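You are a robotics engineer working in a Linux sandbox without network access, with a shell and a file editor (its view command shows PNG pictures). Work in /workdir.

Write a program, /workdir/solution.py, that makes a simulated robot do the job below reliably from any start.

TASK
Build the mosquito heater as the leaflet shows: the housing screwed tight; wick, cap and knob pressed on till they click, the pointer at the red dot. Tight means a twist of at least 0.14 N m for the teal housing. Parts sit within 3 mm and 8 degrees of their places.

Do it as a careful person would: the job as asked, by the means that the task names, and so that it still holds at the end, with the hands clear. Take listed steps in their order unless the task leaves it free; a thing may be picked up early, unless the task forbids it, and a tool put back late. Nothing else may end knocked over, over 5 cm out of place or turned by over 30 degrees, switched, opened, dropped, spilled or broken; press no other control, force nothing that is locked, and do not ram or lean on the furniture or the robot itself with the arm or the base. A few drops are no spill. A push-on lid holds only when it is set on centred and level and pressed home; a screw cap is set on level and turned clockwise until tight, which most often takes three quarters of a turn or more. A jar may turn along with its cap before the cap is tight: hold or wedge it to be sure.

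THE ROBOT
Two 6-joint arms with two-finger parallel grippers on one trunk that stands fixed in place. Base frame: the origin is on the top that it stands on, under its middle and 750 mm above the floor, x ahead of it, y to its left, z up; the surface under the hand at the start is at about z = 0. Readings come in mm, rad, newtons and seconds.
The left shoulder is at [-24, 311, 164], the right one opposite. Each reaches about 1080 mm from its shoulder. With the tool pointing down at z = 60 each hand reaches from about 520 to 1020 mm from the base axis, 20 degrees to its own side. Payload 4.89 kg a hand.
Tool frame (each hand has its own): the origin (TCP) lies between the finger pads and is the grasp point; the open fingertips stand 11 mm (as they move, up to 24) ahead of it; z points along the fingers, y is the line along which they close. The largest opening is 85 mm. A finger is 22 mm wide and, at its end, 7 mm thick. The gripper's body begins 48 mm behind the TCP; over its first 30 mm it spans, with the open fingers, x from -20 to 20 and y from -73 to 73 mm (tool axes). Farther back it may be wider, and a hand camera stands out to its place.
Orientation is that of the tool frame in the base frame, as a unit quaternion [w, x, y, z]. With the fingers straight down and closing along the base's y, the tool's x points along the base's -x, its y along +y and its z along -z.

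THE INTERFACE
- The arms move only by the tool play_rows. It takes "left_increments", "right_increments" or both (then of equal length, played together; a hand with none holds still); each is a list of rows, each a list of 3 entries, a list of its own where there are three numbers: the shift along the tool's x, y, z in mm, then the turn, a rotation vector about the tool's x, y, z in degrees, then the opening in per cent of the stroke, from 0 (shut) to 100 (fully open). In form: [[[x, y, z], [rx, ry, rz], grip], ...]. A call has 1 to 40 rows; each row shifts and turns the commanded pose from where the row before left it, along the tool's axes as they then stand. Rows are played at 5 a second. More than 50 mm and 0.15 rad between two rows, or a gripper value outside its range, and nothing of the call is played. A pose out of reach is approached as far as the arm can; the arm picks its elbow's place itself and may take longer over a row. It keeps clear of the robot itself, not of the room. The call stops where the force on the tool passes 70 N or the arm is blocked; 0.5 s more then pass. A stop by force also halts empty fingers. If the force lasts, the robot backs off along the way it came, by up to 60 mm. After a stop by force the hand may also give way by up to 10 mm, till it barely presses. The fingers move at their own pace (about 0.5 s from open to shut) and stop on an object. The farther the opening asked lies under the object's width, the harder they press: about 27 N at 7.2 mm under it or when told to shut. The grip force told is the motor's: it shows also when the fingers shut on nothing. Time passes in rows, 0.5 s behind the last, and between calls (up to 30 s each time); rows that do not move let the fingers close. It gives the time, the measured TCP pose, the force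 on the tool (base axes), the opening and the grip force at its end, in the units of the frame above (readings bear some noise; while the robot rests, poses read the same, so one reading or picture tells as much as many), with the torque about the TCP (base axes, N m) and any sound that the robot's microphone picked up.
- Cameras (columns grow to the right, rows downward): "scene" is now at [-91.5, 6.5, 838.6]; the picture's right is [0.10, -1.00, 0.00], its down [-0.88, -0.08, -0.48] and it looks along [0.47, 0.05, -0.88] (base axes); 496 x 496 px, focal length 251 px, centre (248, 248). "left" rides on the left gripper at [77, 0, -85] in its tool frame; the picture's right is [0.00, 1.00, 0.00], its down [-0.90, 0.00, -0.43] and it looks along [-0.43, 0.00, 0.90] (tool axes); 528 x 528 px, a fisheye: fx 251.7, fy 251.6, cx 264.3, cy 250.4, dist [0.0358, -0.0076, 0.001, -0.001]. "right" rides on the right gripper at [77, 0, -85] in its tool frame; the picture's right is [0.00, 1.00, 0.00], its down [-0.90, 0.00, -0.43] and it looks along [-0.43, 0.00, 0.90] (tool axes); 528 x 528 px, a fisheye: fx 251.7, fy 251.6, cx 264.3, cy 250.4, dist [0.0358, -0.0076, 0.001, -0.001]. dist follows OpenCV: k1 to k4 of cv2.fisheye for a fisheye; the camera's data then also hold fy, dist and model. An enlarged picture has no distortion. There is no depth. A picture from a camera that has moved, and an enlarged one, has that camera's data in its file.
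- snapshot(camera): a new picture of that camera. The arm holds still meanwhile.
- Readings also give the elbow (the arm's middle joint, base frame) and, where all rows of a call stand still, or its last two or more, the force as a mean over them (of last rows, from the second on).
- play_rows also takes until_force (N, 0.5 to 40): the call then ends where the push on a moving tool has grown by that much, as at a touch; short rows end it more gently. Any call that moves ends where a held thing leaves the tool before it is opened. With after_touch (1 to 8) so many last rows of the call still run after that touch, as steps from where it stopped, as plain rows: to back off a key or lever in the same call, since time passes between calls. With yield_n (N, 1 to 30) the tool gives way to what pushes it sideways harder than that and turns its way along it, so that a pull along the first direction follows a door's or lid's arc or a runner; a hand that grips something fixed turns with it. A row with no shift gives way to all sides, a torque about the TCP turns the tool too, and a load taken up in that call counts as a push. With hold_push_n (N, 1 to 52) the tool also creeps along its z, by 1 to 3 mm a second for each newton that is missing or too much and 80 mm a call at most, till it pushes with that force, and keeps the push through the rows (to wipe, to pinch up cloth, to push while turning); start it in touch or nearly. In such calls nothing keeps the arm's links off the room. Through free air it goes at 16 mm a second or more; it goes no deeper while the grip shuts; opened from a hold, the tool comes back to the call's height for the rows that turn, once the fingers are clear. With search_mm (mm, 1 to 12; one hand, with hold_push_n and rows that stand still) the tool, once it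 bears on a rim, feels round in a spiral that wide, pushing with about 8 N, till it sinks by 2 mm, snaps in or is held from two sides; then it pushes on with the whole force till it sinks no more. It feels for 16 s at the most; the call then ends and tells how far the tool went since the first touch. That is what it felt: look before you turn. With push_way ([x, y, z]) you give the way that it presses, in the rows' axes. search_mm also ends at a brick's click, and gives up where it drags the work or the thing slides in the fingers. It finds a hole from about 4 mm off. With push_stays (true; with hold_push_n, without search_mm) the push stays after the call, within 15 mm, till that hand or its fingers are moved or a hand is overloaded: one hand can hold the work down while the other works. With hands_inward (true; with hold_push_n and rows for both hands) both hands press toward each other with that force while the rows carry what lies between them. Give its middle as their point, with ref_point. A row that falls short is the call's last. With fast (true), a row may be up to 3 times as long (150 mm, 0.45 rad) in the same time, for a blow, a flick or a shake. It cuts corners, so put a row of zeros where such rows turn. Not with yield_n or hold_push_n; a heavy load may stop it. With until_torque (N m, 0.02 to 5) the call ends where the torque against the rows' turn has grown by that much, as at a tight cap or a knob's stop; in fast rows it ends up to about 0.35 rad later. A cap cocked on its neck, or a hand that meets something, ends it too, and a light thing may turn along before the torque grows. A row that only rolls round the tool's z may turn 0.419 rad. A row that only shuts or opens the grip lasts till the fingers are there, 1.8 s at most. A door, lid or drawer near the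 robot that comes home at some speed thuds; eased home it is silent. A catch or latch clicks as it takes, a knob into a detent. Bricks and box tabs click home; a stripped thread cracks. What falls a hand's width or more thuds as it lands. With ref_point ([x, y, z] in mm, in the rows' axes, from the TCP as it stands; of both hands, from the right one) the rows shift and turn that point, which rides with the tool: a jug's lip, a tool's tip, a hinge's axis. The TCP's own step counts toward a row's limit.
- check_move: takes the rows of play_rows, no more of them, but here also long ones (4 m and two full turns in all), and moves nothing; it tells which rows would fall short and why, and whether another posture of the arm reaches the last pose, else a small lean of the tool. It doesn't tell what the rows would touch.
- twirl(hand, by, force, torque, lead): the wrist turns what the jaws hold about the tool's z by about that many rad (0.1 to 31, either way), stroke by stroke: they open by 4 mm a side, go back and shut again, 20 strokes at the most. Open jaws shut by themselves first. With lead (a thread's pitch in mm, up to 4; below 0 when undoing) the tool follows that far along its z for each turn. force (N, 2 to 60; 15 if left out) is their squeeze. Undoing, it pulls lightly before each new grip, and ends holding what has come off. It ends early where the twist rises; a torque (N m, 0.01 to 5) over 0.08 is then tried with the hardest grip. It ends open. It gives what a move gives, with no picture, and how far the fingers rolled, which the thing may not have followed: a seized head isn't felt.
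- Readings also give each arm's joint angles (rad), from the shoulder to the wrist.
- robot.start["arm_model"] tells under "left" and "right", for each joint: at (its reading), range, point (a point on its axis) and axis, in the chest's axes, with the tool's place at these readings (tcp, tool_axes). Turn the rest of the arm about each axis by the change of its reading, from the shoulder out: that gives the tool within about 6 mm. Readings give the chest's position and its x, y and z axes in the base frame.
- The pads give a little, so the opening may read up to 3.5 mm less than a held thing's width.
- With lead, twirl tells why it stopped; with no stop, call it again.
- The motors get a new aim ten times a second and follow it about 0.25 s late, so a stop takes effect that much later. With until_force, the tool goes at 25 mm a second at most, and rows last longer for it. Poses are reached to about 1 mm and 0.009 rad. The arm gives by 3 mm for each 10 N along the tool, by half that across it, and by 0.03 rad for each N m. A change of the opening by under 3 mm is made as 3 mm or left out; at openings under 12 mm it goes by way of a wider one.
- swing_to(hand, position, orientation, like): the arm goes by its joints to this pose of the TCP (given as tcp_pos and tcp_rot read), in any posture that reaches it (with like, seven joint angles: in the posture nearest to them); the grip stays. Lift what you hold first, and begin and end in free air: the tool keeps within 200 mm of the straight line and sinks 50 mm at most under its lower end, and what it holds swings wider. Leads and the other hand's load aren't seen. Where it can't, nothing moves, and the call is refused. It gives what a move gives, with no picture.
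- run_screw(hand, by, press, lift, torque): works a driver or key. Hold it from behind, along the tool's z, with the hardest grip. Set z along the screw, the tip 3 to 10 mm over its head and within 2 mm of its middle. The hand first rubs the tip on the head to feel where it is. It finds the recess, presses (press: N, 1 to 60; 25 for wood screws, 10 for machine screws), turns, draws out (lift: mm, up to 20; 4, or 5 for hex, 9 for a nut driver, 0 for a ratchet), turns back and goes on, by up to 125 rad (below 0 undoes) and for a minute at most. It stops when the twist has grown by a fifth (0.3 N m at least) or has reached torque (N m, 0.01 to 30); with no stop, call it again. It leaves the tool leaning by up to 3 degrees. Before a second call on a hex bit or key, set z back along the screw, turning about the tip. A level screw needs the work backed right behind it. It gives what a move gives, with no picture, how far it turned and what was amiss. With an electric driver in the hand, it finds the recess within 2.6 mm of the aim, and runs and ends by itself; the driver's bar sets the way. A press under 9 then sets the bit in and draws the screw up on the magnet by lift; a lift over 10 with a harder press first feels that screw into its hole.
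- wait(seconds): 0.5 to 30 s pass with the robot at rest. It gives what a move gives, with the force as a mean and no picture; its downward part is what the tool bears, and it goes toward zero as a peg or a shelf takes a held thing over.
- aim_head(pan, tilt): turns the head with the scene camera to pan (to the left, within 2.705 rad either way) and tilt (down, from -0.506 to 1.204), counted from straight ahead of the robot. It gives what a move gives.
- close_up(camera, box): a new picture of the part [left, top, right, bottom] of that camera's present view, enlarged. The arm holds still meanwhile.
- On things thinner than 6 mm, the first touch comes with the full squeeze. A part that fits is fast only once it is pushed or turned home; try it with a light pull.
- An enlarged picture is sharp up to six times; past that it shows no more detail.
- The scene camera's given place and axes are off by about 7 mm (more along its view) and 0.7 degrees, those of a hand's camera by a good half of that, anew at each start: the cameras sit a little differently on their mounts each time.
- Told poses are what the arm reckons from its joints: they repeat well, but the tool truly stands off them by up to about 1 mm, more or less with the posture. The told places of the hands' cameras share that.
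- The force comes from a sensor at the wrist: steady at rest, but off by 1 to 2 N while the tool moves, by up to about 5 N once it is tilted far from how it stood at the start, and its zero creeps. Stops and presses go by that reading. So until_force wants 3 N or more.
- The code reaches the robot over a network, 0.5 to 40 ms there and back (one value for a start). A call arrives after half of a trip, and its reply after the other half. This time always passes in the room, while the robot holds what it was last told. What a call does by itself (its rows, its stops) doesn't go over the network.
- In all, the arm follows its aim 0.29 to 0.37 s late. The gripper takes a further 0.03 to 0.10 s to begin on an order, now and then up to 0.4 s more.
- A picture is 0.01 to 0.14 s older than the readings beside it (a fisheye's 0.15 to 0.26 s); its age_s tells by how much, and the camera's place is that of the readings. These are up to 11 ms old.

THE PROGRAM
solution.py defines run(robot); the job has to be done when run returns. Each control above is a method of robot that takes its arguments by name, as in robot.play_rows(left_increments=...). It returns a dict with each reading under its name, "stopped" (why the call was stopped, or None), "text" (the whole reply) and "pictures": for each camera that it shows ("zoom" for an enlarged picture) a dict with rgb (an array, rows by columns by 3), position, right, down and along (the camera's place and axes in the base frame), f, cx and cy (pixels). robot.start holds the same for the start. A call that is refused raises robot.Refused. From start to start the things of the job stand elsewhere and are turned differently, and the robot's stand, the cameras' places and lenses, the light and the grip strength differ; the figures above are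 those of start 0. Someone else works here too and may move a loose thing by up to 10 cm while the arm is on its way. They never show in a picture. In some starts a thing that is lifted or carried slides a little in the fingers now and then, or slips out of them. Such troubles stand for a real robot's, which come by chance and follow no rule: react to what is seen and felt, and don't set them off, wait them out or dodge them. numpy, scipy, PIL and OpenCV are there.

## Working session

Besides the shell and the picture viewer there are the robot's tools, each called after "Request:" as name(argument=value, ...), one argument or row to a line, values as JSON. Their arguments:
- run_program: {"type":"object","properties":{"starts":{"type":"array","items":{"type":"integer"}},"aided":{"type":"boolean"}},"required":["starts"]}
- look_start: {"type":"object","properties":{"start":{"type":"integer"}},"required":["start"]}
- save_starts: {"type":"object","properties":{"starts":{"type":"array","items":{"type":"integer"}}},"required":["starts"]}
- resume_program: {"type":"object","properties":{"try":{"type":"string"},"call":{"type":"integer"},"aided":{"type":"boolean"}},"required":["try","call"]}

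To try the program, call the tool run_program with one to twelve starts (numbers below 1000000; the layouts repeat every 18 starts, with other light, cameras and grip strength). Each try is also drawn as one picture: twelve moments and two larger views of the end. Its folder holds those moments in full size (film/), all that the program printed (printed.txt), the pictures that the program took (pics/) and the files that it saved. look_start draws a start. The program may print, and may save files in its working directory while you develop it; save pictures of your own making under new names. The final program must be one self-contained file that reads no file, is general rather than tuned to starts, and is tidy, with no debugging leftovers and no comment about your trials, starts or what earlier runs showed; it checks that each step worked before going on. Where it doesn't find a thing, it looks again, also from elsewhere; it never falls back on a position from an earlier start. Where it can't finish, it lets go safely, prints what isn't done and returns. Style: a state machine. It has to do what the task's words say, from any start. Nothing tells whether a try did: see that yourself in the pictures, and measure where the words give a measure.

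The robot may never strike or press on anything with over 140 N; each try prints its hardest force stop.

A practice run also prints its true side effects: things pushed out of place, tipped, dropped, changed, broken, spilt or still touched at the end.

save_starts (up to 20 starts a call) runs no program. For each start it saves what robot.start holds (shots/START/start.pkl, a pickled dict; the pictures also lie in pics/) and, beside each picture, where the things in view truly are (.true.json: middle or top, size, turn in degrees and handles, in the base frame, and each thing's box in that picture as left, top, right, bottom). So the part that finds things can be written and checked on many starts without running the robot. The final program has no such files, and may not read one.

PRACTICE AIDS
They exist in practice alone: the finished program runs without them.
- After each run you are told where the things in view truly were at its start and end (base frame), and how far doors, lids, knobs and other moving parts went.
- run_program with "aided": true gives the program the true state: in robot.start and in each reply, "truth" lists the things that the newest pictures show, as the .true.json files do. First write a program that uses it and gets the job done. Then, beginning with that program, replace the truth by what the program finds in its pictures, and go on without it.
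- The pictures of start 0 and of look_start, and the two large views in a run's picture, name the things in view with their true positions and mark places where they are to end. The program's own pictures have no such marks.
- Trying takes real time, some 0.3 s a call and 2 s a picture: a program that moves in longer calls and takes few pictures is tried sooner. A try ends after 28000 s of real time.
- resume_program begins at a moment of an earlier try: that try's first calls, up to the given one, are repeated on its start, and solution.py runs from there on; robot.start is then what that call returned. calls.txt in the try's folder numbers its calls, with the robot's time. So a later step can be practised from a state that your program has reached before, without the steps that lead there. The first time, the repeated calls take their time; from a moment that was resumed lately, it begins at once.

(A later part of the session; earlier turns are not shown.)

Request:
run_program(
  starts=[0,1,3,4,6,7,8,9],
  aided=true,
)

```text
start 0: the program ran to its end; ended at 934 s after 484 calls; force stops 0; side effects: none; picture: runs/022_start0/film.png
truly, at the start (base frame, mm): heater foot middle [118.0, -28.0, 19.0], turned -90.0 degrees; yellow refill middle [17.0, 225.0, 33.0], turned -92.0 degrees; clay heating ring middle [37.0, -183.0, 13.0], turned -91.0 degrees; heat shield middle [40.0, -240.0, 14.0], turned -176.0 degrees; teal housing middle [91.0, 207.0, 42.0], turned -92.0 degrees; vented cap middle [111.0, -194.0, 20.0], turned -91.0 degrees; timer knob middle [110.0, -269.0, 13.0], turned -21.0 degrees; folded teal t-shirt middle [305.0, -598.0, 31.0], turned -89.0 degrees; heater leaflet middle [310.0, -10.0, 133.0], turned -90.0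 degrees; folded teal t-shirt middle [314.0, -593.0, 10.0], turned -91.0 degrees; yellow long-sleeved t-shirt middle [565.0, -156.0, 24.0], its own corners (two of the hem, then the upper outer ends) [[627.0, -116.0, 9.0], [631.0, -156.0, 6.0], [601.0, -235.0, 8.0], [488.0, -148.0, 6.0]], the middle of its top edge [589.0, -238.0, 6.0], 18% lying open; laundry tray middle [560.0, -10.0, 20.0], turned -90.0 degrees; red t-shirt middle [552.0, 140.0, 23.0], its own corners (two of the hem, then the upper outer ends) [[636.0, 108.0, 7.0], [553.0, 95.0, 26.0], [521.0, 188.0, 6.0], [629.0, 24.0, 6.0]], the middle of its top edge [461.0, 146.0, 8.0], 25% lying open
truly, at the end (base frame, mm): heater foot middle [136.0, -28.0, 19.0], turned -95.0 degrees; clay heating ring middle [139.0, 6.0, 107.0], turned -46.0 degrees; heat shield middle [139.0, 6.0, 108.0], turned -177.0 degrees; teal housing middle [139.0, 6.0, 62.0], turned -99.0 degrees; vented cap middle [108.0, -192.0, 20.0], turned -146.0 degrees; timer knob middle [110.0, -269.0, 13.0], turned -21.0 degrees; heater parts tray middle [76.0, -224.0, 6.0], turned -91.0 degrees; heater leaflet middle [310.0, -10.0, 133.0], turned -90.0 degrees; refill tray middle [56.0, 188.0, 27.0], turned -92.0 degrees
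t call 450 t 855 cpu 201
  #451 check: 9 left hand would fall short: row 6, 7, 8, 9 (row 6: the arm would meet the robot's body; short by 39.0 mm and 0.279 rad; another posture of the arm rea
  #452 check: 9 left hand would fall short: row 6 (row 6: the arm would meet the robot's body; short by 28.0 mm and 0.192 rad; another posture of the arm reaches the 
  hover True [  37.76 -251.85   32.55  150.     31.84] 3271 133
  #455 l [38.7, -252.5, 32.0] F [-0.5, -0.3, 1.3] Tz 0.08 w 56.8 26.9 4.0 stopped in row 16 (left hand): touch
RECOVER cap left call 457 t 874 cpu 203
FIND cap left call 459 t 877 cpu 203
  v119 find_tray [  74.88 -222.7     0.  ] lean 0.0 hd -1.1/0.0 s 0.70/1.00
  stock cap [  39. -256.] 0.53 knob [ 109. -269.] 0.69
  v120 loose cap [  39.85 -254.78    7.63] lean 6.0 hd 0.0/-20.6 s 0.48/0.64
  v120 loose cap [  41.92 -254.07   35.  ] lean 180.0 hd 180.0/0.0 s 0.68/0.79
  v121 loose cap [ 160.9  -178.96   31.96] lean 89.4 hd 178.9/178.8 s 0.53/0.73
  v121 loose cap [ 130.12 -176.7    35.95] lean 91.3 hd -1.1/-1.1 s 0.42/0.52
  v122 loose cap [  41.9  -254.02   35.  ] lean 180.0 hd 180.0/0.0 s 0.69/0.86
  v122 loose cap [  39.78 -254.7     7.4 ] lean 5.8 hd 0.0/-24.0 s 0.49/0.61
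APPROACH cap left call 466 t 886 cpu 218
  #468 check: 12 left hand would fall short: row 12 (row 12: the arm would meet the robot's body; short by 29.0 mm and 0.0 rad; no clear posture reaches the last pose 
  #469 check: 12 left hand would fall short: row 12 (row 12: the arm would meet the robot's body; short by 29.0 mm and 0.0 rad; no clear posture reaches the last pose 
  #470 check: 12 left hand would fall short: row 12 (row 12: the arm would meet the robot's body; short by 29.0 mm and 0.0 rad; no clear posture reaches the last pose 
  hover True [  45.03 -250.9    31.73   45.     32.  ] 3316 49
  v123 loose cap [  41.88 -254.5    35.  ] lean 180.0 hd 180.0/0.0 s 0.55/0.89
GRASP cap left call 473 t 907 cpu 219
CARRY cap left call 477 t 915 cpu 219
  v124 held [-5.41 -0.04 -0.1 ] d [-0.1  -0.04 -0.  ] tilt -148.0 s 0.48/0.89 at [ 73.95 268.42  54.46]
  hover False [  45.01 -251.37   31.73   45.     32.  ] inf 0
SET_DOWN cap left call 478 t 915 cpu 220
  hover True [ 103.83 -193.32   32.55  210.     32.05] 3268 130
  #481 l [104.2, -194.2, 32.4] F [-1.1, -1.0, 3.1] Tz 0.09 w 57.5 27.0 4.0 stopped in row 16 (left hand): touch
RECOVER cap left call 483 t 932 cpu 222
GIVE_UP cap left call 483 t 932 cpu 222
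WITHDRAW cap left call 483 t 932 cpu 222
Not done: cap, knob.

start 1: the program ran to its end; ended at 579 s after 334 calls; force stops 0; side effects: none; picture: runs/022_start1/film.png
truly, at the start (base frame, mm): heater foot middle [130.0, 13.0, 19.0], turned -96.0 degrees; yellow refill middle [30.0, 251.0, 33.0], turned -104.0 degrees; clay heating ring middle [37.0, -157.0, 13.0], turned -93.0 degrees; heat shield middle [33.0, -232.0, 14.0], turned -93.0 degrees; teal housing middle [99.0, 218.0, 42.0], turned -104.0 degrees; vented cap middle [111.0, -171.0, 20.0], turned -93.0 degrees; timer knob middle [108.0, -246.0, 13.0], turned -23.0 degrees; laundry tray middle [560.0, -10.0, 20.0], turned -90.0 degrees; red t-shirt middle [552.0, 140.0, 23.0], its own corners (two of the hem, then the upper outer ends) [[636.0, 108.0, 7.0], [553.0, 95.0, 26.0], [521.0, 188.0, 6.0], [629.0, 24.0, 6.0]], the middle of its top edge [461.0, 146.0, 8.0], 25% lying open; yellow long-sleeved t-shirt middle [565.0, -156.0, 24.0], its own corners (two of the hem, then the upper outer ends) [[627.0, -116.0, 9.0], [631.0, -156.0, 6.0], [601.0, -235.0, 8.0], [488.0, -148.0, 6.0]], the middle of its top edge [589.0, -238.0, 6.0], 18% lying open; heater leaflet middle [310.0, -10.0, 133.0], turned -90.0 degrees; folded teal t-shirt middle [305.0, -598.0, 31.0], turned -89.0 degrees; folded teal t-shirt middle [314.0, -593.0, 10.0], turned -91.0 degrees; heater parts tray middle [75.0, -199.0, 6.0], turned -93.0 degrees
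truly, at the end (base frame, mm): heater foot middle [129.0, 15.0, 19.0], turned -98.0 degrees; teal housing middle [133.0, 49.0, 62.0], turned -106.0 degrees; vented cap middle [133.0, 49.0, 110.0], turned -48.0 degrees; timer knob middle [123.0, -25.0, 32.0], turned -98.0 degrees; heater leaflet middle [310.0, -10.0, 133.0], turned -90.0 degrees; heater parts tray middle [75.0, -199.0, 6.0], turned -93.0 degrees; refill tray middle [60.0, 207.0, 27.0], turned -104.0 degrees
.0 hd -112.5/0.0 s 0.81/1.00
GRASP knob left call 282 t 498 cpu 90
CARRY knob left call 286 t 505 cpu 90
  v80 held [ 2.56 -0.2  27.69] d [ 0.56 -0.2  -0.01] tilt 8.4 s 0.75/1.00 at [-13.6  221.78  24.73]
TEST DROP knob [ 106.31 -247.03  117.93]
  #290 l [110.1, -226.7, 148.8] F [1.5, -0.4, -0.3] Tz -0.03 w 36.8 0.0 heard: thud
TRUE [('timer knob', [108.0, -246.0, 13.0], 0)]
knob, carry: it is no longer between the fingers
RECOVER knob left call 292 t 510 cpu 91
FIND knob left call 294 t 514 cpu 91
  v81 find_tray [  73.61 -200.71    0.  ] lean 0.0 hd -2.7/0.0 s 0.66/1.00
  stock knob [ 107. -247.] 0.73
  v82 loose knob [ 107.18 -246.83    5.  ] lean 0.0 hd -121.7/0.0 s 0.79/0.96
  v82 loose knob [ 106.75 -247.22   16.93] lean 180.0 hd 180.0/0.0 s 0.63/0.97
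APPROACH knob left call 299 t 518 cpu 93
  hover True [ 107.18 -246.83   31.8   195.      0.  ] 346 102
  v83 loose knob [ 107.26 -246.25    5.  ] lean 0.0 hd -121.8/0.0 s 0.79/0.98
GRASP knob left call 303 t 530 cpu 95
CARRY knob left call 307 t 537 cpu 95
  v84 held [-0.44 -0.19 26.5 ] d [-0.72 -0.19  0.  ] tilt -0.2 s 0.77/1.00 at [-15.23 220.96  25.5 ]
  hover True [122.1  -25.1   54.   129.16  -0.18] 106 1
  v85 foot True [132.16  48.23   0.  ] lean 0.0 hd -97.7/0.0 s 0.59/0.84
INSERT knob left call 311 t 543 cpu 97
  v86 held [-0.36 -0.16 26.5 ] d [0.08 0.02 0.  ] tilt 0.1 s 0.78/1.00 at [  0.23   0.46 154.49]
  v87 dial [122.08 -24.91  24.  ] [132.04  48.42   0.  ] lean 0.0 hd -97.7/0.0 s 0.85/1.00
  v88 dial [122.32 -25.14  24.  ] [132.27  48.19   0.  ] lean 0.0 hd -97.7/0.0 s 0.76/1.00
  v89 held [-0.38 -0.16 26.5 ] d [-0.02  0.01 -0.  ] tilt 0.1 s 0.80/1.00 at [ 0.02  0.71 68.9 ]
  #319 l [123.0, -24.7, 52.0] F [0.5, 0.0, 0.9] Tz -0.01 w 27.9 26.2 4.0 stopped in row 10 (left hand): touch
  v90 held [-0.34 -0.17 26.5 ] d [ 0.03 -0.01  0.  ] tilt 0.2 s 0.75/1.00 at [ 0.19  0.41 25.5 ]
  lowered True [ 0.19  0.41 25.5 ] hd 0.2
PRESS knob left call 320 t 558 cpu 100
PUSH knob left call 320 t 558 cpu 100
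  v91 loose knob [121.96 -25.52  24.82] lean 0.0 hd 172.4/0.0 s 0.75/0.99
  hover True [122.32 -25.14  65.69 120.     0.  ] 64 13
  #327 l [123.3, -25.1, 65.7] F [0.8, -0.4, -0.1] Tz -0.01 w 0.0 15.8 4.0 stopped in row 13 (left hand): touch
  #328 l [123.7, -25.1, 64.1] F [-1.1, 4.2, 16.7] Tz 0.01 w 0.0 16.1 18 heard: snap
INSPECT knob left call 330 t 574 cpu 100
  v92 loose knob [122.43 -25.51  24.19] lean 0.0 hd 172.6/0.0 s 0.76/0.99
WITHDRAW knob left call 333 t 577 cpu 101
The heater is built.

start 3: the program ran to its end; ended at 442 s after 213 calls; force stops 0; side effects: none; picture: runs/022_start3/film.png
truly, at the start (base frame, mm): heater foot middle [98.0, -36.0, 19.0], turned -95.0 degrees; yellow refill middle [9.0, 215.0, 33.0], turned -97.0 degrees; clay heating ring middle [56.0, -192.0, 13.0], turned -89.0 degrees; heat shield middle [58.0, -267.0, 14.0], turned -89.0 degrees; teal housing middle [82.0, 191.0, 42.0], turned -97.0 degrees; vented cap middle [131.0, -200.0, 20.0], turned -89.0 degrees; timer knob middle [133.0, -275.0, 13.0], turned -19.0 degrees; heater leaflet middle [310.0, -10.0, 133.0], turned -90.0 degrees; laundry tray middle [560.0, -10.0, 20.0], turned -90.0 degrees; yellow long-sleeved t-shirt middle [565.0, -156.0, 24.0], its own corners (two of the hem, then the upper outer ends) [[627.0, -116.0, 9.0], [631.0, -156.0, 6.0], [601.0, -235.0, 8.0], [488.0, -148.0, 6.0]], the middle of its top edge [589.0, -238.0, 6.0], 18% lying open; red t-shirt middle [552.0, 140.0, 23.0], its own corners (two of the hem, then the upper outer ends) [[636.0, 108.0, 7.0], [553.0, 95.0, 26.0], [521.0, 188.0, 6.0], [629.0, 24.0, 6.0]], the middle of its top edge [461.0, 146.0, 8.0], 25% lying open; folded teal t-shirt middle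 [305.0, -598.0, 31.0], turned -89.0 degrees; folded teal t-shirt middle [314.0, -593.0, 10.0], turned -91.0 degrees
truly, at the end (base frame, mm): heater foot middle [134.0, -36.0, 19.0], turned -95.0 degrees; yellow refill middle [137.0, -2.0, 52.0], turned -112.0 degrees; clay heating ring middle [56.0, -192.0, 13.0], turned -89.0 degrees; heat shield middle [58.0, -267.0, 14.0], turned -89.0 degrees; teal housing middle [82.0, 191.0, 42.0], turned -97.0 degrees; vented cap middle [131.0, -200.0, 20.0], turned -89.0 degrees; timer knob middle [133.0, -275.0, 13.0], turned -19.0 degrees; heater leaflet middle [310.0, -10.0, 133.0], turned -90.0 degrees; refill tray middle [44.0, 176.0, 27.0], turned -97.0 degrees; heater parts tray middle [97.0, -231.0, 6.0], turned -89.0 degrees
29.41 157.35   3.  ] lean 0.0 hd 0.0/0.0 s 0.10/0.38
  v55 loose wick [ -8.13 -47.11   8.96] lean 91.8 hd -0.6/179.9 s 0.31/0.65
  v55 loose wick [-81.94 -45.59   3.26] lean 86.0 hd -179.5/0.5 s 0.17/0.66
APPROACH wick right call 166 t 324 cpu 88
  hover False [  2.17 142.09  90.19  60.     8.  ] inf 0
CHANGE_ARM wick right call 167 t 331 cpu 88
FIND wick left call 169 t 341 cpu 88
  stock
  v57 loose wick [130.33 154.03   3.  ] lean 0.0 hd 0.0/0.0 s 0.10/0.41
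  v58 loose wick [ -7.7  -44.03   8.39] lean 90.9 hd -0.1/180.0 s 0.31/0.66
  v58 loose wick [-81.47 -41.07   3.16] lean 86.6 hd -179.1/-0.7 s 0.19/0.70
APPROACH wick left call 175 t 345 cpu 94
  hover False [  2.17 142.09  90.19  60.     8.  ] inf 0
CHANGE_ARM wick left call 176 t 353 cpu 94
FIND wick right call 178 t 363 cpu 94
  stock
  v60 loose wick [ 175.18 -125.1     3.  ] lean 0.0 hd 0.0/0.0 s 0.11/0.24
  v61 loose wick [-10.03 -47.41   5.67] lean 90.9 hd -0.6/179.8 s 0.29/0.64
  v61 loose wick [-87.72 -45.18   5.24] lean 91.5 hd 0.5/-0.3 s 0.17/0.58
APPROACH wick right call 184 t 367 cpu 99
  hover False [  2.17 142.09  90.19  60.     8.  ] inf 0
CHANGE_ARM wick right call 185 t 374 cpu 99
FIND wick left call 187 t 384 cpu 99
  stock
  v63 loose wick [129.97 154.63   3.  ] lean 0.0 hd 0.0/0.0 s 0.11/0.47
  v64 loose wick [ -6.12 -44.92  10.83] lean 91.3 hd -3.2/177.4 s 0.29/0.64
  v64 loose wick [-84.4  -42.17   4.61] lean 88.8 hd -177.5/0.1 s 0.18/0.63
APPROACH wick left call 193 t 389 cpu 105
  hover False [  2.17 142.09  90.19  60.     8.  ] inf 0
CHANGE_ARM wick left call 194 t 397 cpu 105
FIND wick right call 196 t 407 cpu 105
  stock
  v66 loose wick [131.09 148.85   3.  ] lean 0.0 hd 0.0/0.0 s 0.14/0.53
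  v67 loose wick [ -6.21 -46.93   9.34] lean 90.5 hd 1.5/179.7 s 0.31/0.63
  v67 loose wick [-87.04 -45.04   8.05] lean 93.8 hd 1.1/-0.5 s 0.16/0.66
APPROACH wick right call 202 t 411 cpu 110
  hover False [  2.17 142.09  90.19  60.     8.  ] inf 0
CHANGE_ARM wick right call 203 t 418 cpu 110
FIND wick left call 205 t 428 cpu 110
  stock
  v69 loose wick [129.87 155.03   3.  ] lean 0.0 hd 0.0/0.0 s 0.11/0.39
  v70 loose wick [128.15 109.5   17.72] lean 96.0 hd -96.3/84.4 s 0.25/0.63
  v70 loose wick [135.34 193.71   6.37] lean 85.7 hd 83.9/-95.5 s 0.15/0.56
APPROACH wick left call 211 t 432 cpu 116
  hover False [  2.17 142.09  90.19  60.     8.  ] inf 0
GIVE_UP wick left call 212 t 440 cpu 116
WITHDRAW wick left call 212 t 440 cpu 116
Not done: wick, housing, ring, shield, cap, knob.

start 4: the program ran to its end; ended at 390 s after 315 calls; force stops 0; side effects: none; picture: runs/022_start4/film.png
truly, at the start (base frame, mm): heater foot middle [109.0, -23.0, 19.0], turned -105.0 degrees; yellow refill middle [6.0, 256.0, 33.0], turned -95.0 degrees; clay heating ring middle [52.0, -181.0, 13.0], turned -88.0 degrees; teal housing middle [79.0, 234.0, 42.0], turned -95.0 degrees; vented cap middle [127.0, -189.0, 20.0], turned -88.0 degrees; timer knob middle [129.0, -264.0, 13.0], turned -18.0 degrees; heater leaflet middle [309.0, -1.0, 133.0], turned -90.0 degrees; yellow long-sleeved t-shirt middle [565.0, -156.0, 24.0], its own corners (two of the hem, then the upper outer ends) [[627.0, -116.0, 9.0], [631.0, -157.0, 6.0], [601.0, -235.0, 8.0], [488.0, -148.0, 6.0]], the middle of its top edge [589.0, -239.0, 6.0], 18% lying open; laundry tray middle [560.0, -10.0, 20.0], turned -90.0 degrees; red t-shirt middle [552.0, 140.0, 23.0],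 its own corners (two of the hem, then the upper outer ends) [[636.0, 108.0, 7.0], [553.0, 95.0, 26.0], [521.0, 187.0, 6.0], [629.0, 24.0, 6.0]], the middle of its top edge [461.0, 146.0, 8.0], 25% lying open
truly, at the end (base frame, mm): heater foot middle [128.0, -23.0, 19.0], turned -105.0 degrees; yellow refill middle [137.0, 10.0, 52.0], turned -66.0 degrees; clay heating ring middle [52.0, -181.0, 13.0], turned -88.0 degrees; heat shield middle [54.0, -256.0, 14.0], turned -88.0 degrees; wick middle [137.0, 10.0, 74.0], turned -96.0 degrees; teal housing middle [55.0, 185.0, 33.0], turned -91.0 degrees; vented cap middle [127.0, -189.0, 20.0], turned -88.0 degrees; timer knob middle [129.0, -264.0, 13.0], turned -18.0 degrees; refill tray middle [40.0, 218.0, 27.0], turned -96.0 degrees; heater leaflet middle [309.0, -1.0, 133.0], turned -90.0 degrees
short: row 2, 14 (row 2: the arm would meet the robot's body; short by 43.0 mm and 0.0 rad; no clear posture reaches the last po
  #301 check: 15 right hand would fall short: row 2, 3 (row 2: the arm would meet the robot's body; short by 57.0 mm and 0.0 rad; another posture of the arm reaches th
  #302 check: 16 right hand would fall short: row 2, 3 (row 2: the arm would meet the robot's body; short by 72.0 mm and 0.0 rad; another posture of the arm reaches th
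  #303 check: 12 right hand would fall short: row 7, 8, 12 (row 7: the arm would meet the robot's body; short by 8.0 mm and 0.105 rad; no clear posture reaches the las
  #304 check: 13 right hand would fall short: row 2, 13 (row 2: the arm would meet the robot's body; short by 27.0 mm and 0.0 rad; no clear posture reaches the last po
  #305 check: 14 right hand would fall short: row 2, 14 (row 2: the arm would meet the robot's body; short by 43.0 mm and 0.0 rad; no clear posture reaches the last po
  #306 check: 14 right hand would fall short: row 2 (row 2: the arm would meet the robot's body; short by 81.0 mm and 0.0 rad; another posture of the arm reaches the l
  #307 check: 15 right hand would fall short: row 2, 3 (row 2: the arm would meet the robot's body; short by 43.0 mm and 0.0 rad; another posture of the arm reaches th
  #308 check: 15 right hand would fall short: row 2, 3 (row 2: the arm would meet the robot's body; short by 57.0 mm and 0.0 rad; another posture of the arm reaches th
  #309 check: 13 right hand would fall short: row 2, 12, 13 (row 2: the arm would meet the robot's body; short by 27.0 mm and 0.0 rad; no clear posture reaches the las
  #310 check: 14 right hand would fall short: row 2, 13, 14 (row 2: the arm would meet the robot's body; short by 43.0 mm and 0.0 rad; no clear posture reaches the las
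  #311 check: 14 right hand would fall short: row 2, 13, 14 (row 2: the arm would meet the robot's body; short by 63.0 mm and 0.0 rad; no clear posture reaches the las
  hover False [ 28.38 174.83  41.25  -1.62 -30.  ] 1917 80
housing, give_up: there is no room to set it down
WITHDRAW housing right call 311 t 332 cpu 192
  #312 r [27.8, 174.0, 41.7] F [-0.5, -0.5, -1.2] Tz -0.01 w 56.7 34.3 4.0 stopped in row 40 (right hand): touch
  #315 r [27.8, 172.9, 218.3] F [-0.1, -0.6, -1.9] Tz -0.03 w 71.2 0.0 right hand out of reach, approached as far as the arm can: row 5 (row 5: the arm would meet the robot's body; short by 22.0 mm and 0.0 rad)
Not done: housing, ring, shield, cap, knob.

start 6: the program ran to its end; ended at 1059 s after 553 calls; force stops 0; side effects: mh ring on the floor; picture: runs/022_start6/film.png
truly, at the start (base frame, mm): heater foot middle [125.0, -22.0, 19.0], turned -90.0 degrees; yellow refill middle [33.0, 264.0, 33.0], turned -96.0 degrees; heat shield middle [31.0, -237.0, 14.0], turned -91.0 degrees; teal housing middle [106.0, 241.0, 42.0], turned -96.0 degrees; vented cap middle [107.0, -173.0, 20.0], turned -91.0 degrees; timer knob middle [106.0, -248.0, 13.0], turned -21.0 degrees; heater leaflet middle [309.0, -1.0, 133.0], turned -90.0 degrees; laundry tray middle [560.0, -10.0, 20.0], turned -90.0 degrees; yellow long-sleeved t-shirt middle [565.0, -156.0, 24.0], its own corners (two of the hem, then the upper outer ends) [[627.0, -116.0, 9.0], [631.0, -157.0, 6.0], [601.0, -235.0, 8.0], [488.0, -148.0, 6.0]], the middle of its top edge [589.0, -239.0, 6.0], 18% lying open; red t-shirt middle [552.0, 140.0, 23.0], its own corners (two of the hem, then the upper outer ends) [[636.0, 108.0, 7.0], [553.0, 95.0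, 26.0], [521.0, 187.0, 6.0], [629.0, 24.0, 6.0]], the middle of its top edge [461.0, 146.0, 8.0], 25% lying open
truly, at the end (base frame, mm): heater foot middle [127.0, -24.0, 19.0], turned -94.0 degrees; heat shield middle [31.0, -237.0, 14.0], turned -91.0 degrees; teal housing middle [129.0, 10.0, 62.0], turned -130.0 degrees; vented cap middle [107.0, -173.0, 20.0], turned -91.0 degrees; timer knob middle [106.0, -248.0, 13.0], turned -21.0 degrees; heater parts tray middle [71.0, -203.0, 6.0], turned -91.0 degrees; heater leaflet middle [309.0, -1.0, 133.0], turned -90.0 degrees
.91    0.  ] lean 0.0 hd -0.9/0.0 s 0.70/1.00
  stock shield [  32. -236.] 0.56 cap [ 108. -173.] 0.76 knob [ 107. -248.] 0.73
  v139 find_tray [136.06 215.34   0.  ] lean 0.0 hd -5.4/0.0 s 0.33/0.65
  stock
  v140 find_tray [ 155.05 -206.79    0.  ] lean 0.0 hd -0.6/0.0 s 0.20/0.40
  stock cap [ 109. -172.] 0.64 knob [ 107. -247.] 0.65
  stock
  v142 find_tray [  72.32 -202.29    0.  ] lean 0.0 hd -0.9/0.0 s 0.70/1.00
  stock shield [  32. -237.] 0.76 cap [ 108. -173.] 0.73 knob [ 107. -248.] 0.70
ring, find: it is not to be seen
RECOVER ring left call 492 t 939 cpu 191
FIND ring left call 494 t 945 cpu 191
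  stock
  v144 find_tray [ 71.56 221.92   0.  ] lean 0.0 hd -5.5/0.0 s 0.72/0.99
  stock
  v145 find_tray [  72.76 -202.13    0.  ] lean 0.0 hd -0.9/0.0 s 0.69/1.00
  stock shield [  32. -237.] 0.68 cap [ 108. -173.] 0.78 knob [ 107. -248.] 0.68
  stock
  v147 find_tray [  72.19 -201.81    0.  ] lean 0.0 hd -0.9/0.0 s 0.70/1.00
  stock shield [  32. -236.] 0.55 cap [ 108. -173.] 0.77 knob [ 107. -248.] 0.73
  v148 find_tray [136.01 215.58   0.  ] lean 0.0 hd -5.2/0.0 s 0.34/0.65
  stock
  v149 find_tray [ 154.62 -207.22    0.  ] lean 0.0 hd -1.2/0.0 s 0.18/0.35
  stock cap [ 109. -172.] 0.63 knob [ 107. -247.] 0.66
  stock
  v151 find_tray [  72.22 -202.4     0.  ] lean 0.0 hd -0.9/0.0 s 0.70/1.00
  stock shield [  32. -237.] 0.77 cap [ 108. -173.] 0.74 knob [ 107. -248.] 0.71
ring, find: it is not to be seen
RECOVER ring left call 522 t 997 cpu 204
FIND ring left call 524 t 1003 cpu 204
  stock
  v153 find_tray [ 71.49 221.7    0.  ] lean 0.0 hd -5.5/0.0 s 0.72/0.99
  stock
  v154 find_tray [  72.84 -201.99    0.  ] lean 0.0 hd -0.9/0.0 s 0.69/1.00
  stock shield [  32. -237.] 0.68 cap [ 108. -173.] 0.78 knob [ 107. -248.] 0.67
  stock
  v156 find_tray [  72.33 -202.05    0.  ] lean 0.0 hd -0.9/0.0 s 0.70/1.00
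  stock shield [  32. -236.] 0.56 cap [ 108. -173.] 0.77 knob [ 107. -248.] 0.73
  v157 find_tray [136.51 215.37   0.  ] lean 0.0 hd -5.5/0.0 s 0.34/0.62
  stock
  v158 find_tray [ 145.72 -208.97    0.  ] lean 0.0 hd -6.0/0.0 s 0.21/0.36
  stock cap [ 109. -172.] 0.64 knob [ 108. -247.] 0.66
  stock
  v160 find_tray [  72.17 -202.31    0.  ] lean 0.0 hd -0.9/0.0 s 0.70/1.00
  stock shield [  32. -237.] 0.76 cap [ 108. -173.] 0.73 knob [ 107. -248.] 0.71
ring, find: it is not to be seen
RECOVER ring left call 552 t 1054 cpu 216
GIVE_UP ring left call 552 t 1054 cpu 216
WITHDRAW ring left call 552 t 1054 cpu 216
Not done: ring, shield, cap, knob.

start 7: the program ran to its end; ended at 650 s after 384 calls; force stops 0; side effects: none; picture: runs/022_start7/film.png
truly, at the start (base frame, mm): heater foot middle [125.0, -9.0, 19.0], turned -89.0 degrees; yellow refill middle [0.0, 232.0, 33.0], turned -90.0 degrees; clay heating ring middle [16.0, -158.0, 13.0], turned -94.0 degrees; heat shield middle [11.0, -233.0, 14.0], turned -94.0 degrees; wick middle [0.0, 157.0, 48.0], turned -90.0 degrees; teal housing middle [75.0, 217.0, 42.0], turned -90.0 degrees; vented cap middle [91.0, -173.0, 20.0], turned -94.0 degrees; timer knob middle [86.0, -248.0, 13.0], turned -24.0 degrees; folded teal t-shirt middle [305.0, -598.0, 31.0], turned -89.0 degrees; heater leaflet middle [310.0, -10.0, 133.0], turned -90.0 degrees; folded teal t-shirt middle [314.0, -593.0, 10.0], turned -91.0 degrees; laundry tray middle [560.0, -10.0, 20.0], turned -90.0 degrees; yellow long-sleeved t-shirt middle [565.0, -156.0, 24.0], its own corners (two of the hem, then the upper outer ends) [[627.0, -116.0, 9.0], [631.0, -156.0, 6.0], [601.0, -235.0, 8.0], [488.0, -148.0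, 6.0]], the middle of its top edge [589.0, -238.0, 6.0], 18% lying open; red t-shirt middle [552.0, 140.0, 23.0], its own corners (two of the hem, then the upper outer ends) [[636.0, 108.0, 7.0], [553.0, 95.0, 26.0], [521.0, 188.0, 6.0], [629.0, 24.0, 6.0]], the middle of its top edge [461.0, 146.0, 8.0], 25% lying open
truly, at the end (base frame, mm): heater foot middle [113.0, 0.0, 19.0], turned -100.0 degrees; yellow refill middle [119.0, 33.0, 52.0], turned -71.0 degrees; clay heating ring middle [120.0, 33.0, 107.0], turned -49.0 degrees; heat shield middle [119.0, 32.0, 108.0], turned -168.0 degrees; teal housing middle [119.0, 33.0, 62.0], turned -132.0 degrees; vented cap middle [119.0, 33.0, 110.0], turned -125.0 degrees; timer knob middle [106.0, -40.0, 32.0], turned -100.0 degrees; heater leaflet middle [310.0, -10.0, 133.0], turned -90.0 degrees; heater parts tray middle [54.0, -201.0, 6.0], turned -94.0 degrees; refill tray middle [40.0, 197.0, 27.0], turned -90.0 degrees
ft call 331 t 566 cpu 92
  v87 loose cap [120.49  32.43  96.17] lean 0.0 hd 170.0/0.0 s 0.72/0.99
  hover True [120.28  32.46 150.76   0.     0.  ] 0 66
  #338 l [118.6, 33.5, 150.3] F [-1.8, -0.2, 0.8] Tz -0.01 w 19.6 0.1 4.0 stopped in row 12 (left hand): touch
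  #339 l [118.6, 33.0, 148.9] F [-3.0, 3.4, 18.4] Tz -0.01 w 19.9 1.5 18 heard: snap
INSPECT cap left call 341 t 582 cpu 92
  v88 loose cap [120.34  32.33  95.25] lean 0.0 hd 170.0/0.0 s 0.76/0.99
FIND knob left call 344 t 585 cpu 92
  v89 find_tray [  55.18 -202.11    0.  ] lean 0.0 hd -3.7/0.0 s 0.66/0.99
  stock knob [  87. -250.] 0.68
  v90 loose knob [  87.17 -249.25    5.  ] lean 0.0 hd -113.7/0.0 s 0.78/0.96
  v90 loose knob [  87.93 -248.8    21.  ] lean 180.0 hd 180.0/0.0 s 0.60/0.85
APPROACH knob left call 349 t 590 cpu 94
  hover True [  88.71 -248.35   32.58   30.      8.  ] 340 101
  v91 loose knob [  86.55 -248.97    5.  ] lean 0.0 hd -113.6/0.0 s 0.82/1.00
GRASP knob left call 353 t 598 cpu 96
CARRY knob left call 357 t 605 cpu 96
  v92 held [ 1.85 -0.09 27.63] d [-0.61 -0.09  0.  ] tilt 8.0 s 0.76/1.00 at [-15.05 209.2   24.88]
  hover True [108.75 -41.92  55.12 -46.25   7.97] 104 1
  v93 foot True [120.08  31.76   0.  ] lean 0.0 hd -100.0/0.0 s 0.56/0.85
INSERT knob left call 361 t 611 cpu 98
  v94 held [ 1.93 -0.08 27.61] d [ 0.08  0.01 -0.02] tilt 8.5 s 0.61/0.98 at [ -0.44  -0.02 154.49]
  v95 dial [107.52 -41.07  24.  ] [120.34  31.82   0.  ] lean 0.0 hd -100.0/0.0 s 0.80/1.00
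  v96 dial [107.22 -40.33  24.  ] [120.04  32.55   0.  ] lean 0.0 hd -100.0/0.0 s 0.68/0.98
  v97 held [ 1.89 -0.11 27.62] d [-0.04 -0.03  0.01] tilt 8.2 s 0.63/1.00 at [ 0.3   0.44 67.3 ]
  #369 l [107.6, -40.2, 53.0] F [-0.9, 0.2, 0.7] Tz -0.03 w 27.6 31.6 4.0 stopped in row 11 (left hand): touch
  v98 held [ 1.89 -0.12 27.62] d [ 0.   -0.01 -0.01] tilt 8.4 s 0.60/0.94 at [ 0.17 -0.97 25.4 ]
  lowered True [ 0.17 -0.97 25.4 ] hd 0.6
PRESS knob left call 370 t 625 cpu 101
PUSH knob left call 370 t 625 cpu 101
  v99 loose knob [107.63 -40.21  25.51] lean 0.0 hd 170.0/0.0 s 0.76/0.99
  hover True [107.22 -40.33  65.69 120.     0.  ] 61 9
  #377 l [106.4, -40.1, 65.5] F [-1.4, 0.2, 0.9] Tz -0.02 w 0.0 23.6 4.0 stopped in row 12 (left hand): touch
  #378 l [106.3, -40.2, 64.1] F [-3.5, 4.4, 16.9] Tz -0.02 w 0.0 22.3 18 heard: snap
INSPECT knob left call 380 t 645 cpu 101
  v100 loose knob [107.29 -40.64  24.32] lean 0.0 hd 170.1/0.0 s 0.71/0.99
WITHDRAW knob left call 383 t 648 cpu 102
The heater is built.

start 8: the program ran to its end; ended at 594 s after 337 calls; force stops 0; side effects: none; picture: runs/022_start8/film.png
truly, at the start (base frame, mm): heater foot middle [130.0, -32.0, 19.0], turned -89.0 degrees; yellow refill middle [73.0, 243.0, 33.0], turned -90.0 degrees; clay heating ring middle [10.0, -184.0, 13.0], turned -90.0 degrees; heat shield middle [10.0, -259.0, 14.0], turned -90.0 degrees; teal housing middle [148.0, 227.0, 42.0], turned -90.0 degrees; vented cap middle [85.0, -194.0, 20.0], turned -90.0 degrees; timer knob middle [85.0, -269.0, 13.0], turned -20.0 degrees; heater leaflet middle [310.0, -10.0, 133.0], turned -90.0 degrees; laundry tray middle [560.0, -10.0, 20.0], turned -90.0 degrees; yellow long-sleeved t-shirt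 middle [565.0, -156.0, 24.0], its own corners (two of the hem, then the upper outer ends) [[627.0, -116.0, 9.0], [631.0, -156.0, 6.0], [601.0, -235.0, 8.0], [488.0, -148.0, 6.0]], the middle of its top edge [589.0, -238.0, 6.0], 18% lying open; folded teal t-shirt middle [305.0, -598.0, 31.0], turned -89.0 degrees; folded teal t-shirt middle [314.0, -593.0, 10.0], turned -91.0 degrees; red t-shirt middle [552.0, 140.0, 23.0], its own corners (two of the hem, then the upper outer ends) [[636.0, 108.0, 7.0], [553.0, 95.0, 26.0], [521.0, 188.0, 6.0], [629.0, 24.0, 6.0]], the middle of its top edge [461.0, 146.0, 8.0], 25% lying open
truly, at the end (base frame, mm): heater foot middle [126.0, -31.0, 19.0], turned -96.0 degrees; teal housing middle [130.0, 2.0, 62.0], turned -98.0 degrees; vented cap middle [130.0, 2.0, 110.0], turned -135.0 degrees; timer knob middle [122.0, -71.0, 32.0], turned -96.0 degrees; heater leaflet middle [310.0, -10.0, 133.0], turned -90.0 degrees; heater parts tray middle [50.0, -224.0, 6.0], turned -90.0 degrees; refill tray middle [112.0, 208.0, 27.0], turned -90.0 degrees
d -110.4/0.0 s 0.81/1.00
GRASP knob left call 284 t 507 cpu 100
CARRY knob left call 288 t 514 cpu 100
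  v80 held [-0.37 -0.06 26.9 ] d [-0.43 -0.06  0.  ] tilt -0.3 s 0.70/1.00 at [ 15.99 200.52  24.5 ]
TEST DROP knob [ 110.63 -124.64  154.8 ]
  #292 l [115.5, -107.3, 181.5] F [-0.1, -0.5, 0.3] Tz -0.01 w 36.8 0.0 heard: thud
TRUE [('timer knob', [112.0, -125.0, 8.0], 0)]
knob, carry: it is no longer between the fingers
RECOVER knob left call 294 t 521 cpu 101
FIND knob left call 296 t 524 cpu 101
  v81 find_tray [  53.59 -223.38    0.  ] lean 0.0 hd -0.1/0.0 s 0.70/1.00
  stock knob [ 111. -124.] 0.60
  v82 loose knob [ 111.48 -124.38    0.  ] lean 0.0 hd -172.7/0.0 s 0.70/0.90
  v82 loose knob [ 112.04 -125.12   16.  ] lean 180.0 hd 180.0/0.0 s 0.49/0.79
APPROACH knob left call 301 t 529 cpu 103
  hover True [ 111.48 -124.38   26.8   270.      0.  ] 447 6
  v83 loose knob [ 111.28 -123.95    0.  ] lean 0.0 hd -172.4/0.0 s 0.70/0.90
GRASP knob left call 306 t 543 cpu 104
CARRY knob left call 310 t 550 cpu 104
  v84 held [-0.43 -0.09 26.7 ] d [-0.12 -0.09 -0.  ] tilt -0.1 s 0.69/0.98 at [ 3.95 53.81 20.3 ]
  hover True [121.09 -71.09  54.2  256.35  -0.11] 100 1
  v85 foot True [129.08   3.03   0.  ] lean 0.0 hd -96.1/0.0 s 0.45/0.75
INSERT knob left call 314 t 554 cpu 106
  v86 held [-0.51 -0.08 26.7 ] d [-0.07  0.01 -0.  ] tilt -0.2 s 0.73/1.00 at [  0.68   0.04 155.1 ]
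  v87 dial [121.3  -70.66  24.  ] [129.12   2.93   0.  ] lean 0.0 hd -96.1/0.0 s 0.85/1.00
  v88 dial [121.36 -70.61  24.  ] [129.18   2.98   0.  ] lean 0.0 hd -96.1/0.0 s 0.77/1.00
  v89 held [-0.51 -0.07 26.7 ] d [-0.01  0.01 -0.  ] tilt -0.2 s 0.76/1.00 at [ 0.75  0.39 68.9 ]
  #322 l [122.6, -71.8, 52.2] F [0.2, -0.2, 1.8] Tz 0.01 w 27.6 38.7 4.0 stopped in row 11 (left hand): touch
  v90 held [ 0.13 -0.09 26.03] d [ 0.64 -0.02 -0.67] tilt -0.2 s 0.71/0.94 at [-0.08  0.93 26.17]
  lowered True [-0.08  0.93 26.17] hd -0.6
PRESS knob left call 323 t 568 cpu 108
PUSH knob left call 323 t 568 cpu 108
  v91 loose knob [121.51 -71.22  25.78] lean 0.0 hd 174.2/0.0 s 0.78/0.99
  hover True [121.36 -70.61  65.69  75.     0.  ] 8 36
  #330 l [122.7, -70.8, 66.0] F [0.2, 0.0, 1.6] Tz 0.0 w 0.0 29.5 4.0 stopped in row 11 (left hand): touch
  #331 l [122.6, -70.5, 64.7] F [-1.5, 5.4, 17.9] Tz 0.0 w 0.0 29.0 18 heard: snap
INSPECT knob left call 333 t 589 cpu 109
  v92 loose knob [121.26 -71.2   24.37] lean 0.0 hd 173.8/0.0 s 0.70/0.76
WITHDRAW knob left call 336 t 592 cpu 109
The heater is built.

start 9: the program ran to its end; ended at 711 s after 405 calls; force stops 0; side effects: none; picture: runs/022_start9/film.png
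truly, at the start (base frame, mm): heater foot middle [126.0, -18.0, 19.0], turned -100.0 degrees; yellow refill middle [33.0, 243.0, 33.0], turned -103.0 degrees; clay heating ring middle [35.0, -156.0, 13.0], turned -88.0 degrees; heat shield middle [11.0, -216.0, 14.0], turned -12.0 degrees; teal housing middle [102.0, 212.0, 42.0], turned -103.0 degrees; vented cap middle [110.0, -164.0, 20.0], turned -88.0 degrees; timer knob middle [113.0, -239.0, 13.0], turned -18.0 degrees; laundry tray middle [560.0, -10.0, 20.0], turned -90.0 degrees; yellow long-sleeved t-shirt middle [565.0, -156.0, 24.0], its own corners (two of the hem, then the upper outer ends) [[627.0, -116.0, 9.0], [631.0, -156.0, 6.0], [601.0, -235.0, 8.0], [488.0, -148.0, 6.0]], the middle of its top edge [589.0, -238.0, 6.0], 18% lying open; red t-shirt middle [552.0, 140.0, 23.0], its own corners (two of the hem, then the upper outer ends) [[636.0, 108.0, 7.0], [553.0, 95.0, 26.0], [521.0, 188.0, 6.0], [629.0, 24.0, 6.0]], the middle of its top edge [461.0, 146.0, 8.0], 25% lying open; heater leaflet middle [310.0, -10.0, 133.0], turned -90.0 degrees; folded teal t-shirt middle [305.0, -598.0, 31.0], turned -89.0 degrees; folded teal t-shirt middle [314.0, -593.0, 10.0], turned -91.0 degrees; heater parts tray middle [76.0, -195.0, 6.0], turned -88.0 degrees
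truly, at the end (base frame, mm): heater foot middle [123.0, -18.0, 19.0], turned -107.0 degrees; teal housing middle [133.0, 15.0, 62.0], turned 4.0 degrees; vented cap middle [133.0, 15.0, 110.0], turned -58.0 degrees; timer knob middle [111.0, -56.0, 32.0], turned -107.0 degrees; heater leaflet middle [310.0, -10.0, 133.0], turned -90.0 degrees; heater parts tray middle [76.0, -195.0, 6.0], turned -88.0 degrees; refill tray middle [64.0, 200.0, 27.0], turned -103.0 degrees
7  0.11 27.38] d [-0.07  0.01 -0.  ] tilt -0.5 s 0.76/1.00 at [ 0.48  0.84 68.91]
  #366 l [111.4, -56.3, 59.7] F [-0.5, 0.3, 0.5] Tz 0.01 w 26.6 37.3 4.0 stopped in row 5 (left hand): touch
  #367 l [111.4, -56.1, 59.5] F [-0.3, 0.5, 0.3] Tz 0.02 w 26.6 37.6 4.0 stopped in row 3 (left hand): touch
  #368 l [111.3, -56.2, 59.4] F [-0.5, 4.9, 8.8] Tz 0.02 w 26.6 37.6 8.0
  v103 held [-0.75  0.08 27.38] d [-0.08 -0.03 -0.  ] tilt -0.8 s 0.71/0.98 at [-0.06 -0.27 32.02]
  lowered False [-0.06 -0.27 32.02] hd -0.2
  v104 held [-0.7   0.09 27.38] d [0.05 0.01 0.  ] tilt -0.7 s 0.73/1.00 at [-0.02 -0.   36.01]
  #374 l [111.0, -56.7, 60.0] F [0.0, 0.1, 0.2] Tz 0.01 w 26.6 37.3 4.0 stopped in row 5 (left hand): touch
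  #375 l [111.1, -56.6, 59.8] F [-0.8, 0.4, 0.4] Tz 0.01 w 26.6 37.4 4.0 stopped in row 3 (left hand): touch
  #376 l [111.0, -56.0, 59.2] F [-0.7, 5.3, 8.9] Tz 0.01 w 26.6 38.0 8.0
  v105 held [-0.77  0.08 27.38] d [-0.07 -0.01 -0.  ] tilt -0.9 s 0.71/0.97 at [ 0.29  0.1  32.01]
  lowered False [ 0.29  0.1  32.01] hd 0.4
  v106 held [-0.73  0.09 27.38] d [0.04 0.01 0.  ] tilt -0.8 s 0.73/1.00 at [-0.21  0.45 35.91]
  #382 l [110.7, -57.2, 60.5] F [-0.6, 0.6, 0.2] Tz 0.01 w 26.6 37.0 4.0 stopped in row 5 (left hand): touch
  #383 l [110.9, -57.4, 60.6] F [-0.9, 0.8, 0.4] Tz 0.0 w 26.6 37.8 4.0 stopped in row 3 (left hand): touch
  #384 l [111.0, -57.3, 59.6] F [-1.3, 4.1, 8.0] Tz 0.0 w 26.6 36.9 8.0
  v107 held [-1.32  0.07 27.33] d [-0.59 -0.02 -0.05] tilt -3.4 s 0.69/0.93 at [ 0.08  0.5  32.25]
  lowered False [ 0.08  0.5  32.25] hd -0.8
  v108 held [-1.28  0.1  27.34] d [0.04 0.02 0.  ] tilt -3.3 s 0.72/0.95 at [-0.17  1.3  35.95]
  #390 l [111.0, -54.5, 52.8] F [-0.4, -0.1, 1.5] Tz 0.01 w 26.6 37.3 4.0 stopped in row 10 (left hand): touch
  v109 held [-1.31  0.06 27.33] d [-0.02 -0.03 -0.  ] tilt -3.4 s 0.66/0.97 at [ 0.35 -0.89 25.44]
  lowered True [ 0.35 -0.89 25.44] hd 0.5
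PRESS knob left call 391 t 685 cpu 139
PUSH knob left call 391 t 685 cpu 139
  v110 loose knob [110.66 -56.71  26.08] lean 0.0 hd 163.4/0.0 s 0.78/0.99
  hover True [110.55 -56.63  65.69 105.     0.  ] 12 19
  #398 l [110.8, -56.0, 65.4] F [-0.7, -0.4, 1.4] Tz 0.0 w 0.0 27.7 4.0 stopped in row 12 (left hand): touch
  #399 l [110.9, -56.1, 64.2] F [-2.0, 1.2, 14.2] Tz 0.02 w 0.0 27.6 18 heard: snap
INSPECT knob left call 401 t 706 cpu 140
  v111 loose knob [110.58 -57.02  25.21] lean 0.0 hd 163.0/0.0 s 0.79/0.99
WITHDRAW knob left call 404 t 709 cpu 140
The heater is built.
```

```bash
cd /workdir && for s in 0 1 3 4 6 7 8 9; do echo == $s; grep -E "^(TEST|TRUE|SET_DOWN|[a-z]+, )" runs/022_start$s/printed.txt | cut -c1-110 | uniq -c | head -22; done
```

```text
== 0
      1 TEST DROP refill [ 64.51 140.48  86.9 ]
      1 TRUE [('yellow refill', [64.0, 140.0, 33.0], 0)]
      1 refill, carry: it is no longer between the fingers
      1 cap, approach: it is not where it was seen
      1 TEST DROP cap [  77.6  -150.35  147.4 ]
      1 TRUE [('vented cap', [79.0, -220.0, 20.0], 180)]
      1 cap, carry: it is no longer between the fingers
      1 cap, approach: it is not where it was seen
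      1 SET_DOWN cap left call 309 t 545 cpu 105
      1 SET_DOWN cap left call 332 t 594 cpu 124
      2 cap, approach: it is not where it was seen
      1 SET_DOWN cap left call 378 t 689 cpu 153
      1 cap, approach: it is not where it was seen
      1 SET_DOWN cap left call 415 t 788 cpu 189
      1 cap, approach: it is not where it was seen
      1 SET_DOWN cap left call 450 t 855 cpu 201
      1 SET_DOWN cap left call 478 t 915 cpu 220
== 1
      1 TEST DROP wick [  9.17 178.88 109.8 ]
      1 TRUE [('wick', [12.0, 178.0, 48.0], 0)]
      1 wick, carry: it is no longer between the fingers
      1 TEST DROP knob [ 106.31 -247.03  117.93]
      1 TRUE [('timer knob', [108.0, -246.0, 13.0], 0)]
      1 knob, carry: it is no longer between the fingers
== 3
      1 TEST DROP wick [ 96.32  40.52 109.21]
      1 TRUE [('wick', [34.0, -9.0, 7.0], 85)]
      1 wick, carry: it is no longer between the fingers
== 4
      1 TEST DROP housing [ 93.23 178.92 143.7 ]
      1 TRUE [('teal housing', [55.0, 173.0, 34.0], 90)]
      1 housing, carry: it is no longer between the fingers
      1 SET_DOWN housing right call 133 t 213 cpu 40
      1 housing, set_down: there is no room to set it down
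      1 SET_DOWN housing right call 154 t 237 cpu 61
      1 housing, set_down: there is no room to set it down
      1 SET_DOWN housing right call 176 t 259 cpu 82
      1 housing, set_down: there is no room to set it down
      1 SET_DOWN housing right call 199 t 283 cpu 105
      1 housing, set_down: there is no room to set it down
      1 SET_DOWN housing right call 224 t 308 cpu 126
      1 housing, set_down: there is no room to set it down
      1 SET_DOWN housing right call 253 t 332 cpu 150
      1 housing, set_down: there is no room to set it down
      1 housing, give_up: there is no room to set it down
== 6
      1 housing, approach: it is not where it was seen
      1 TEST DROP ring [ 85.69 -67.57 143.17]
      1 TRUE [('clay heating ring', [-99.0, -102.0, -740.0], 90)]
      1 ring, carry: it is no longer between the fingers
     12 ring, find: it is not to be seen
== 7
      1 housing, approach: it is not where it was seen
      1 TEST DROP shield [ 77.29 -73.51 144.94]
      1 TRUE [('heat shield', [69.0, -92.0, 9.0], 0)]
      1 shield, carry: it is no longer between the fingers
      1 TEST DROP cap [  91.58 -174.    112.1 ]
      1 TRUE [('vented cap', [91.0, -174.0, 20.0], 0)]
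      1 cap, carry: it is no longer between the fingers
== 8
      1 TEST DROP ring [   9.49 -182.88  124.6 ]
      1 TRUE [('clay heating ring', [13.0, -180.0, 13.0], 0)]
      1 ring, carry: it is no longer between the fingers
      1 TEST DROP knob [ 110.63 -124.64  154.8 ]
      1 TRUE [('timer knob', [112.0, -125.0, 8.0], 0)]
      1 knob, carry: it is no longer between the fingers
== 9
      1 refill, approach: it is not where it was seen
      1 TEST DROP refill [ 29.56 206.23 107.4 ]
      1 TRUE [('yellow refill', [31.0, 207.0, 33.0], 0)]
      1 refill, carry: it is no longer between the fingers
      1 TEST DROP housing [125.03  55.07 144.  ]
      1 TRUE [('teal housing', [51.0, 246.0, 34.0], 90)]
      1 housing, carry: it is no longer between the fingers
      1 SET_DOWN housing right call 155 t 253 cpu 51
```

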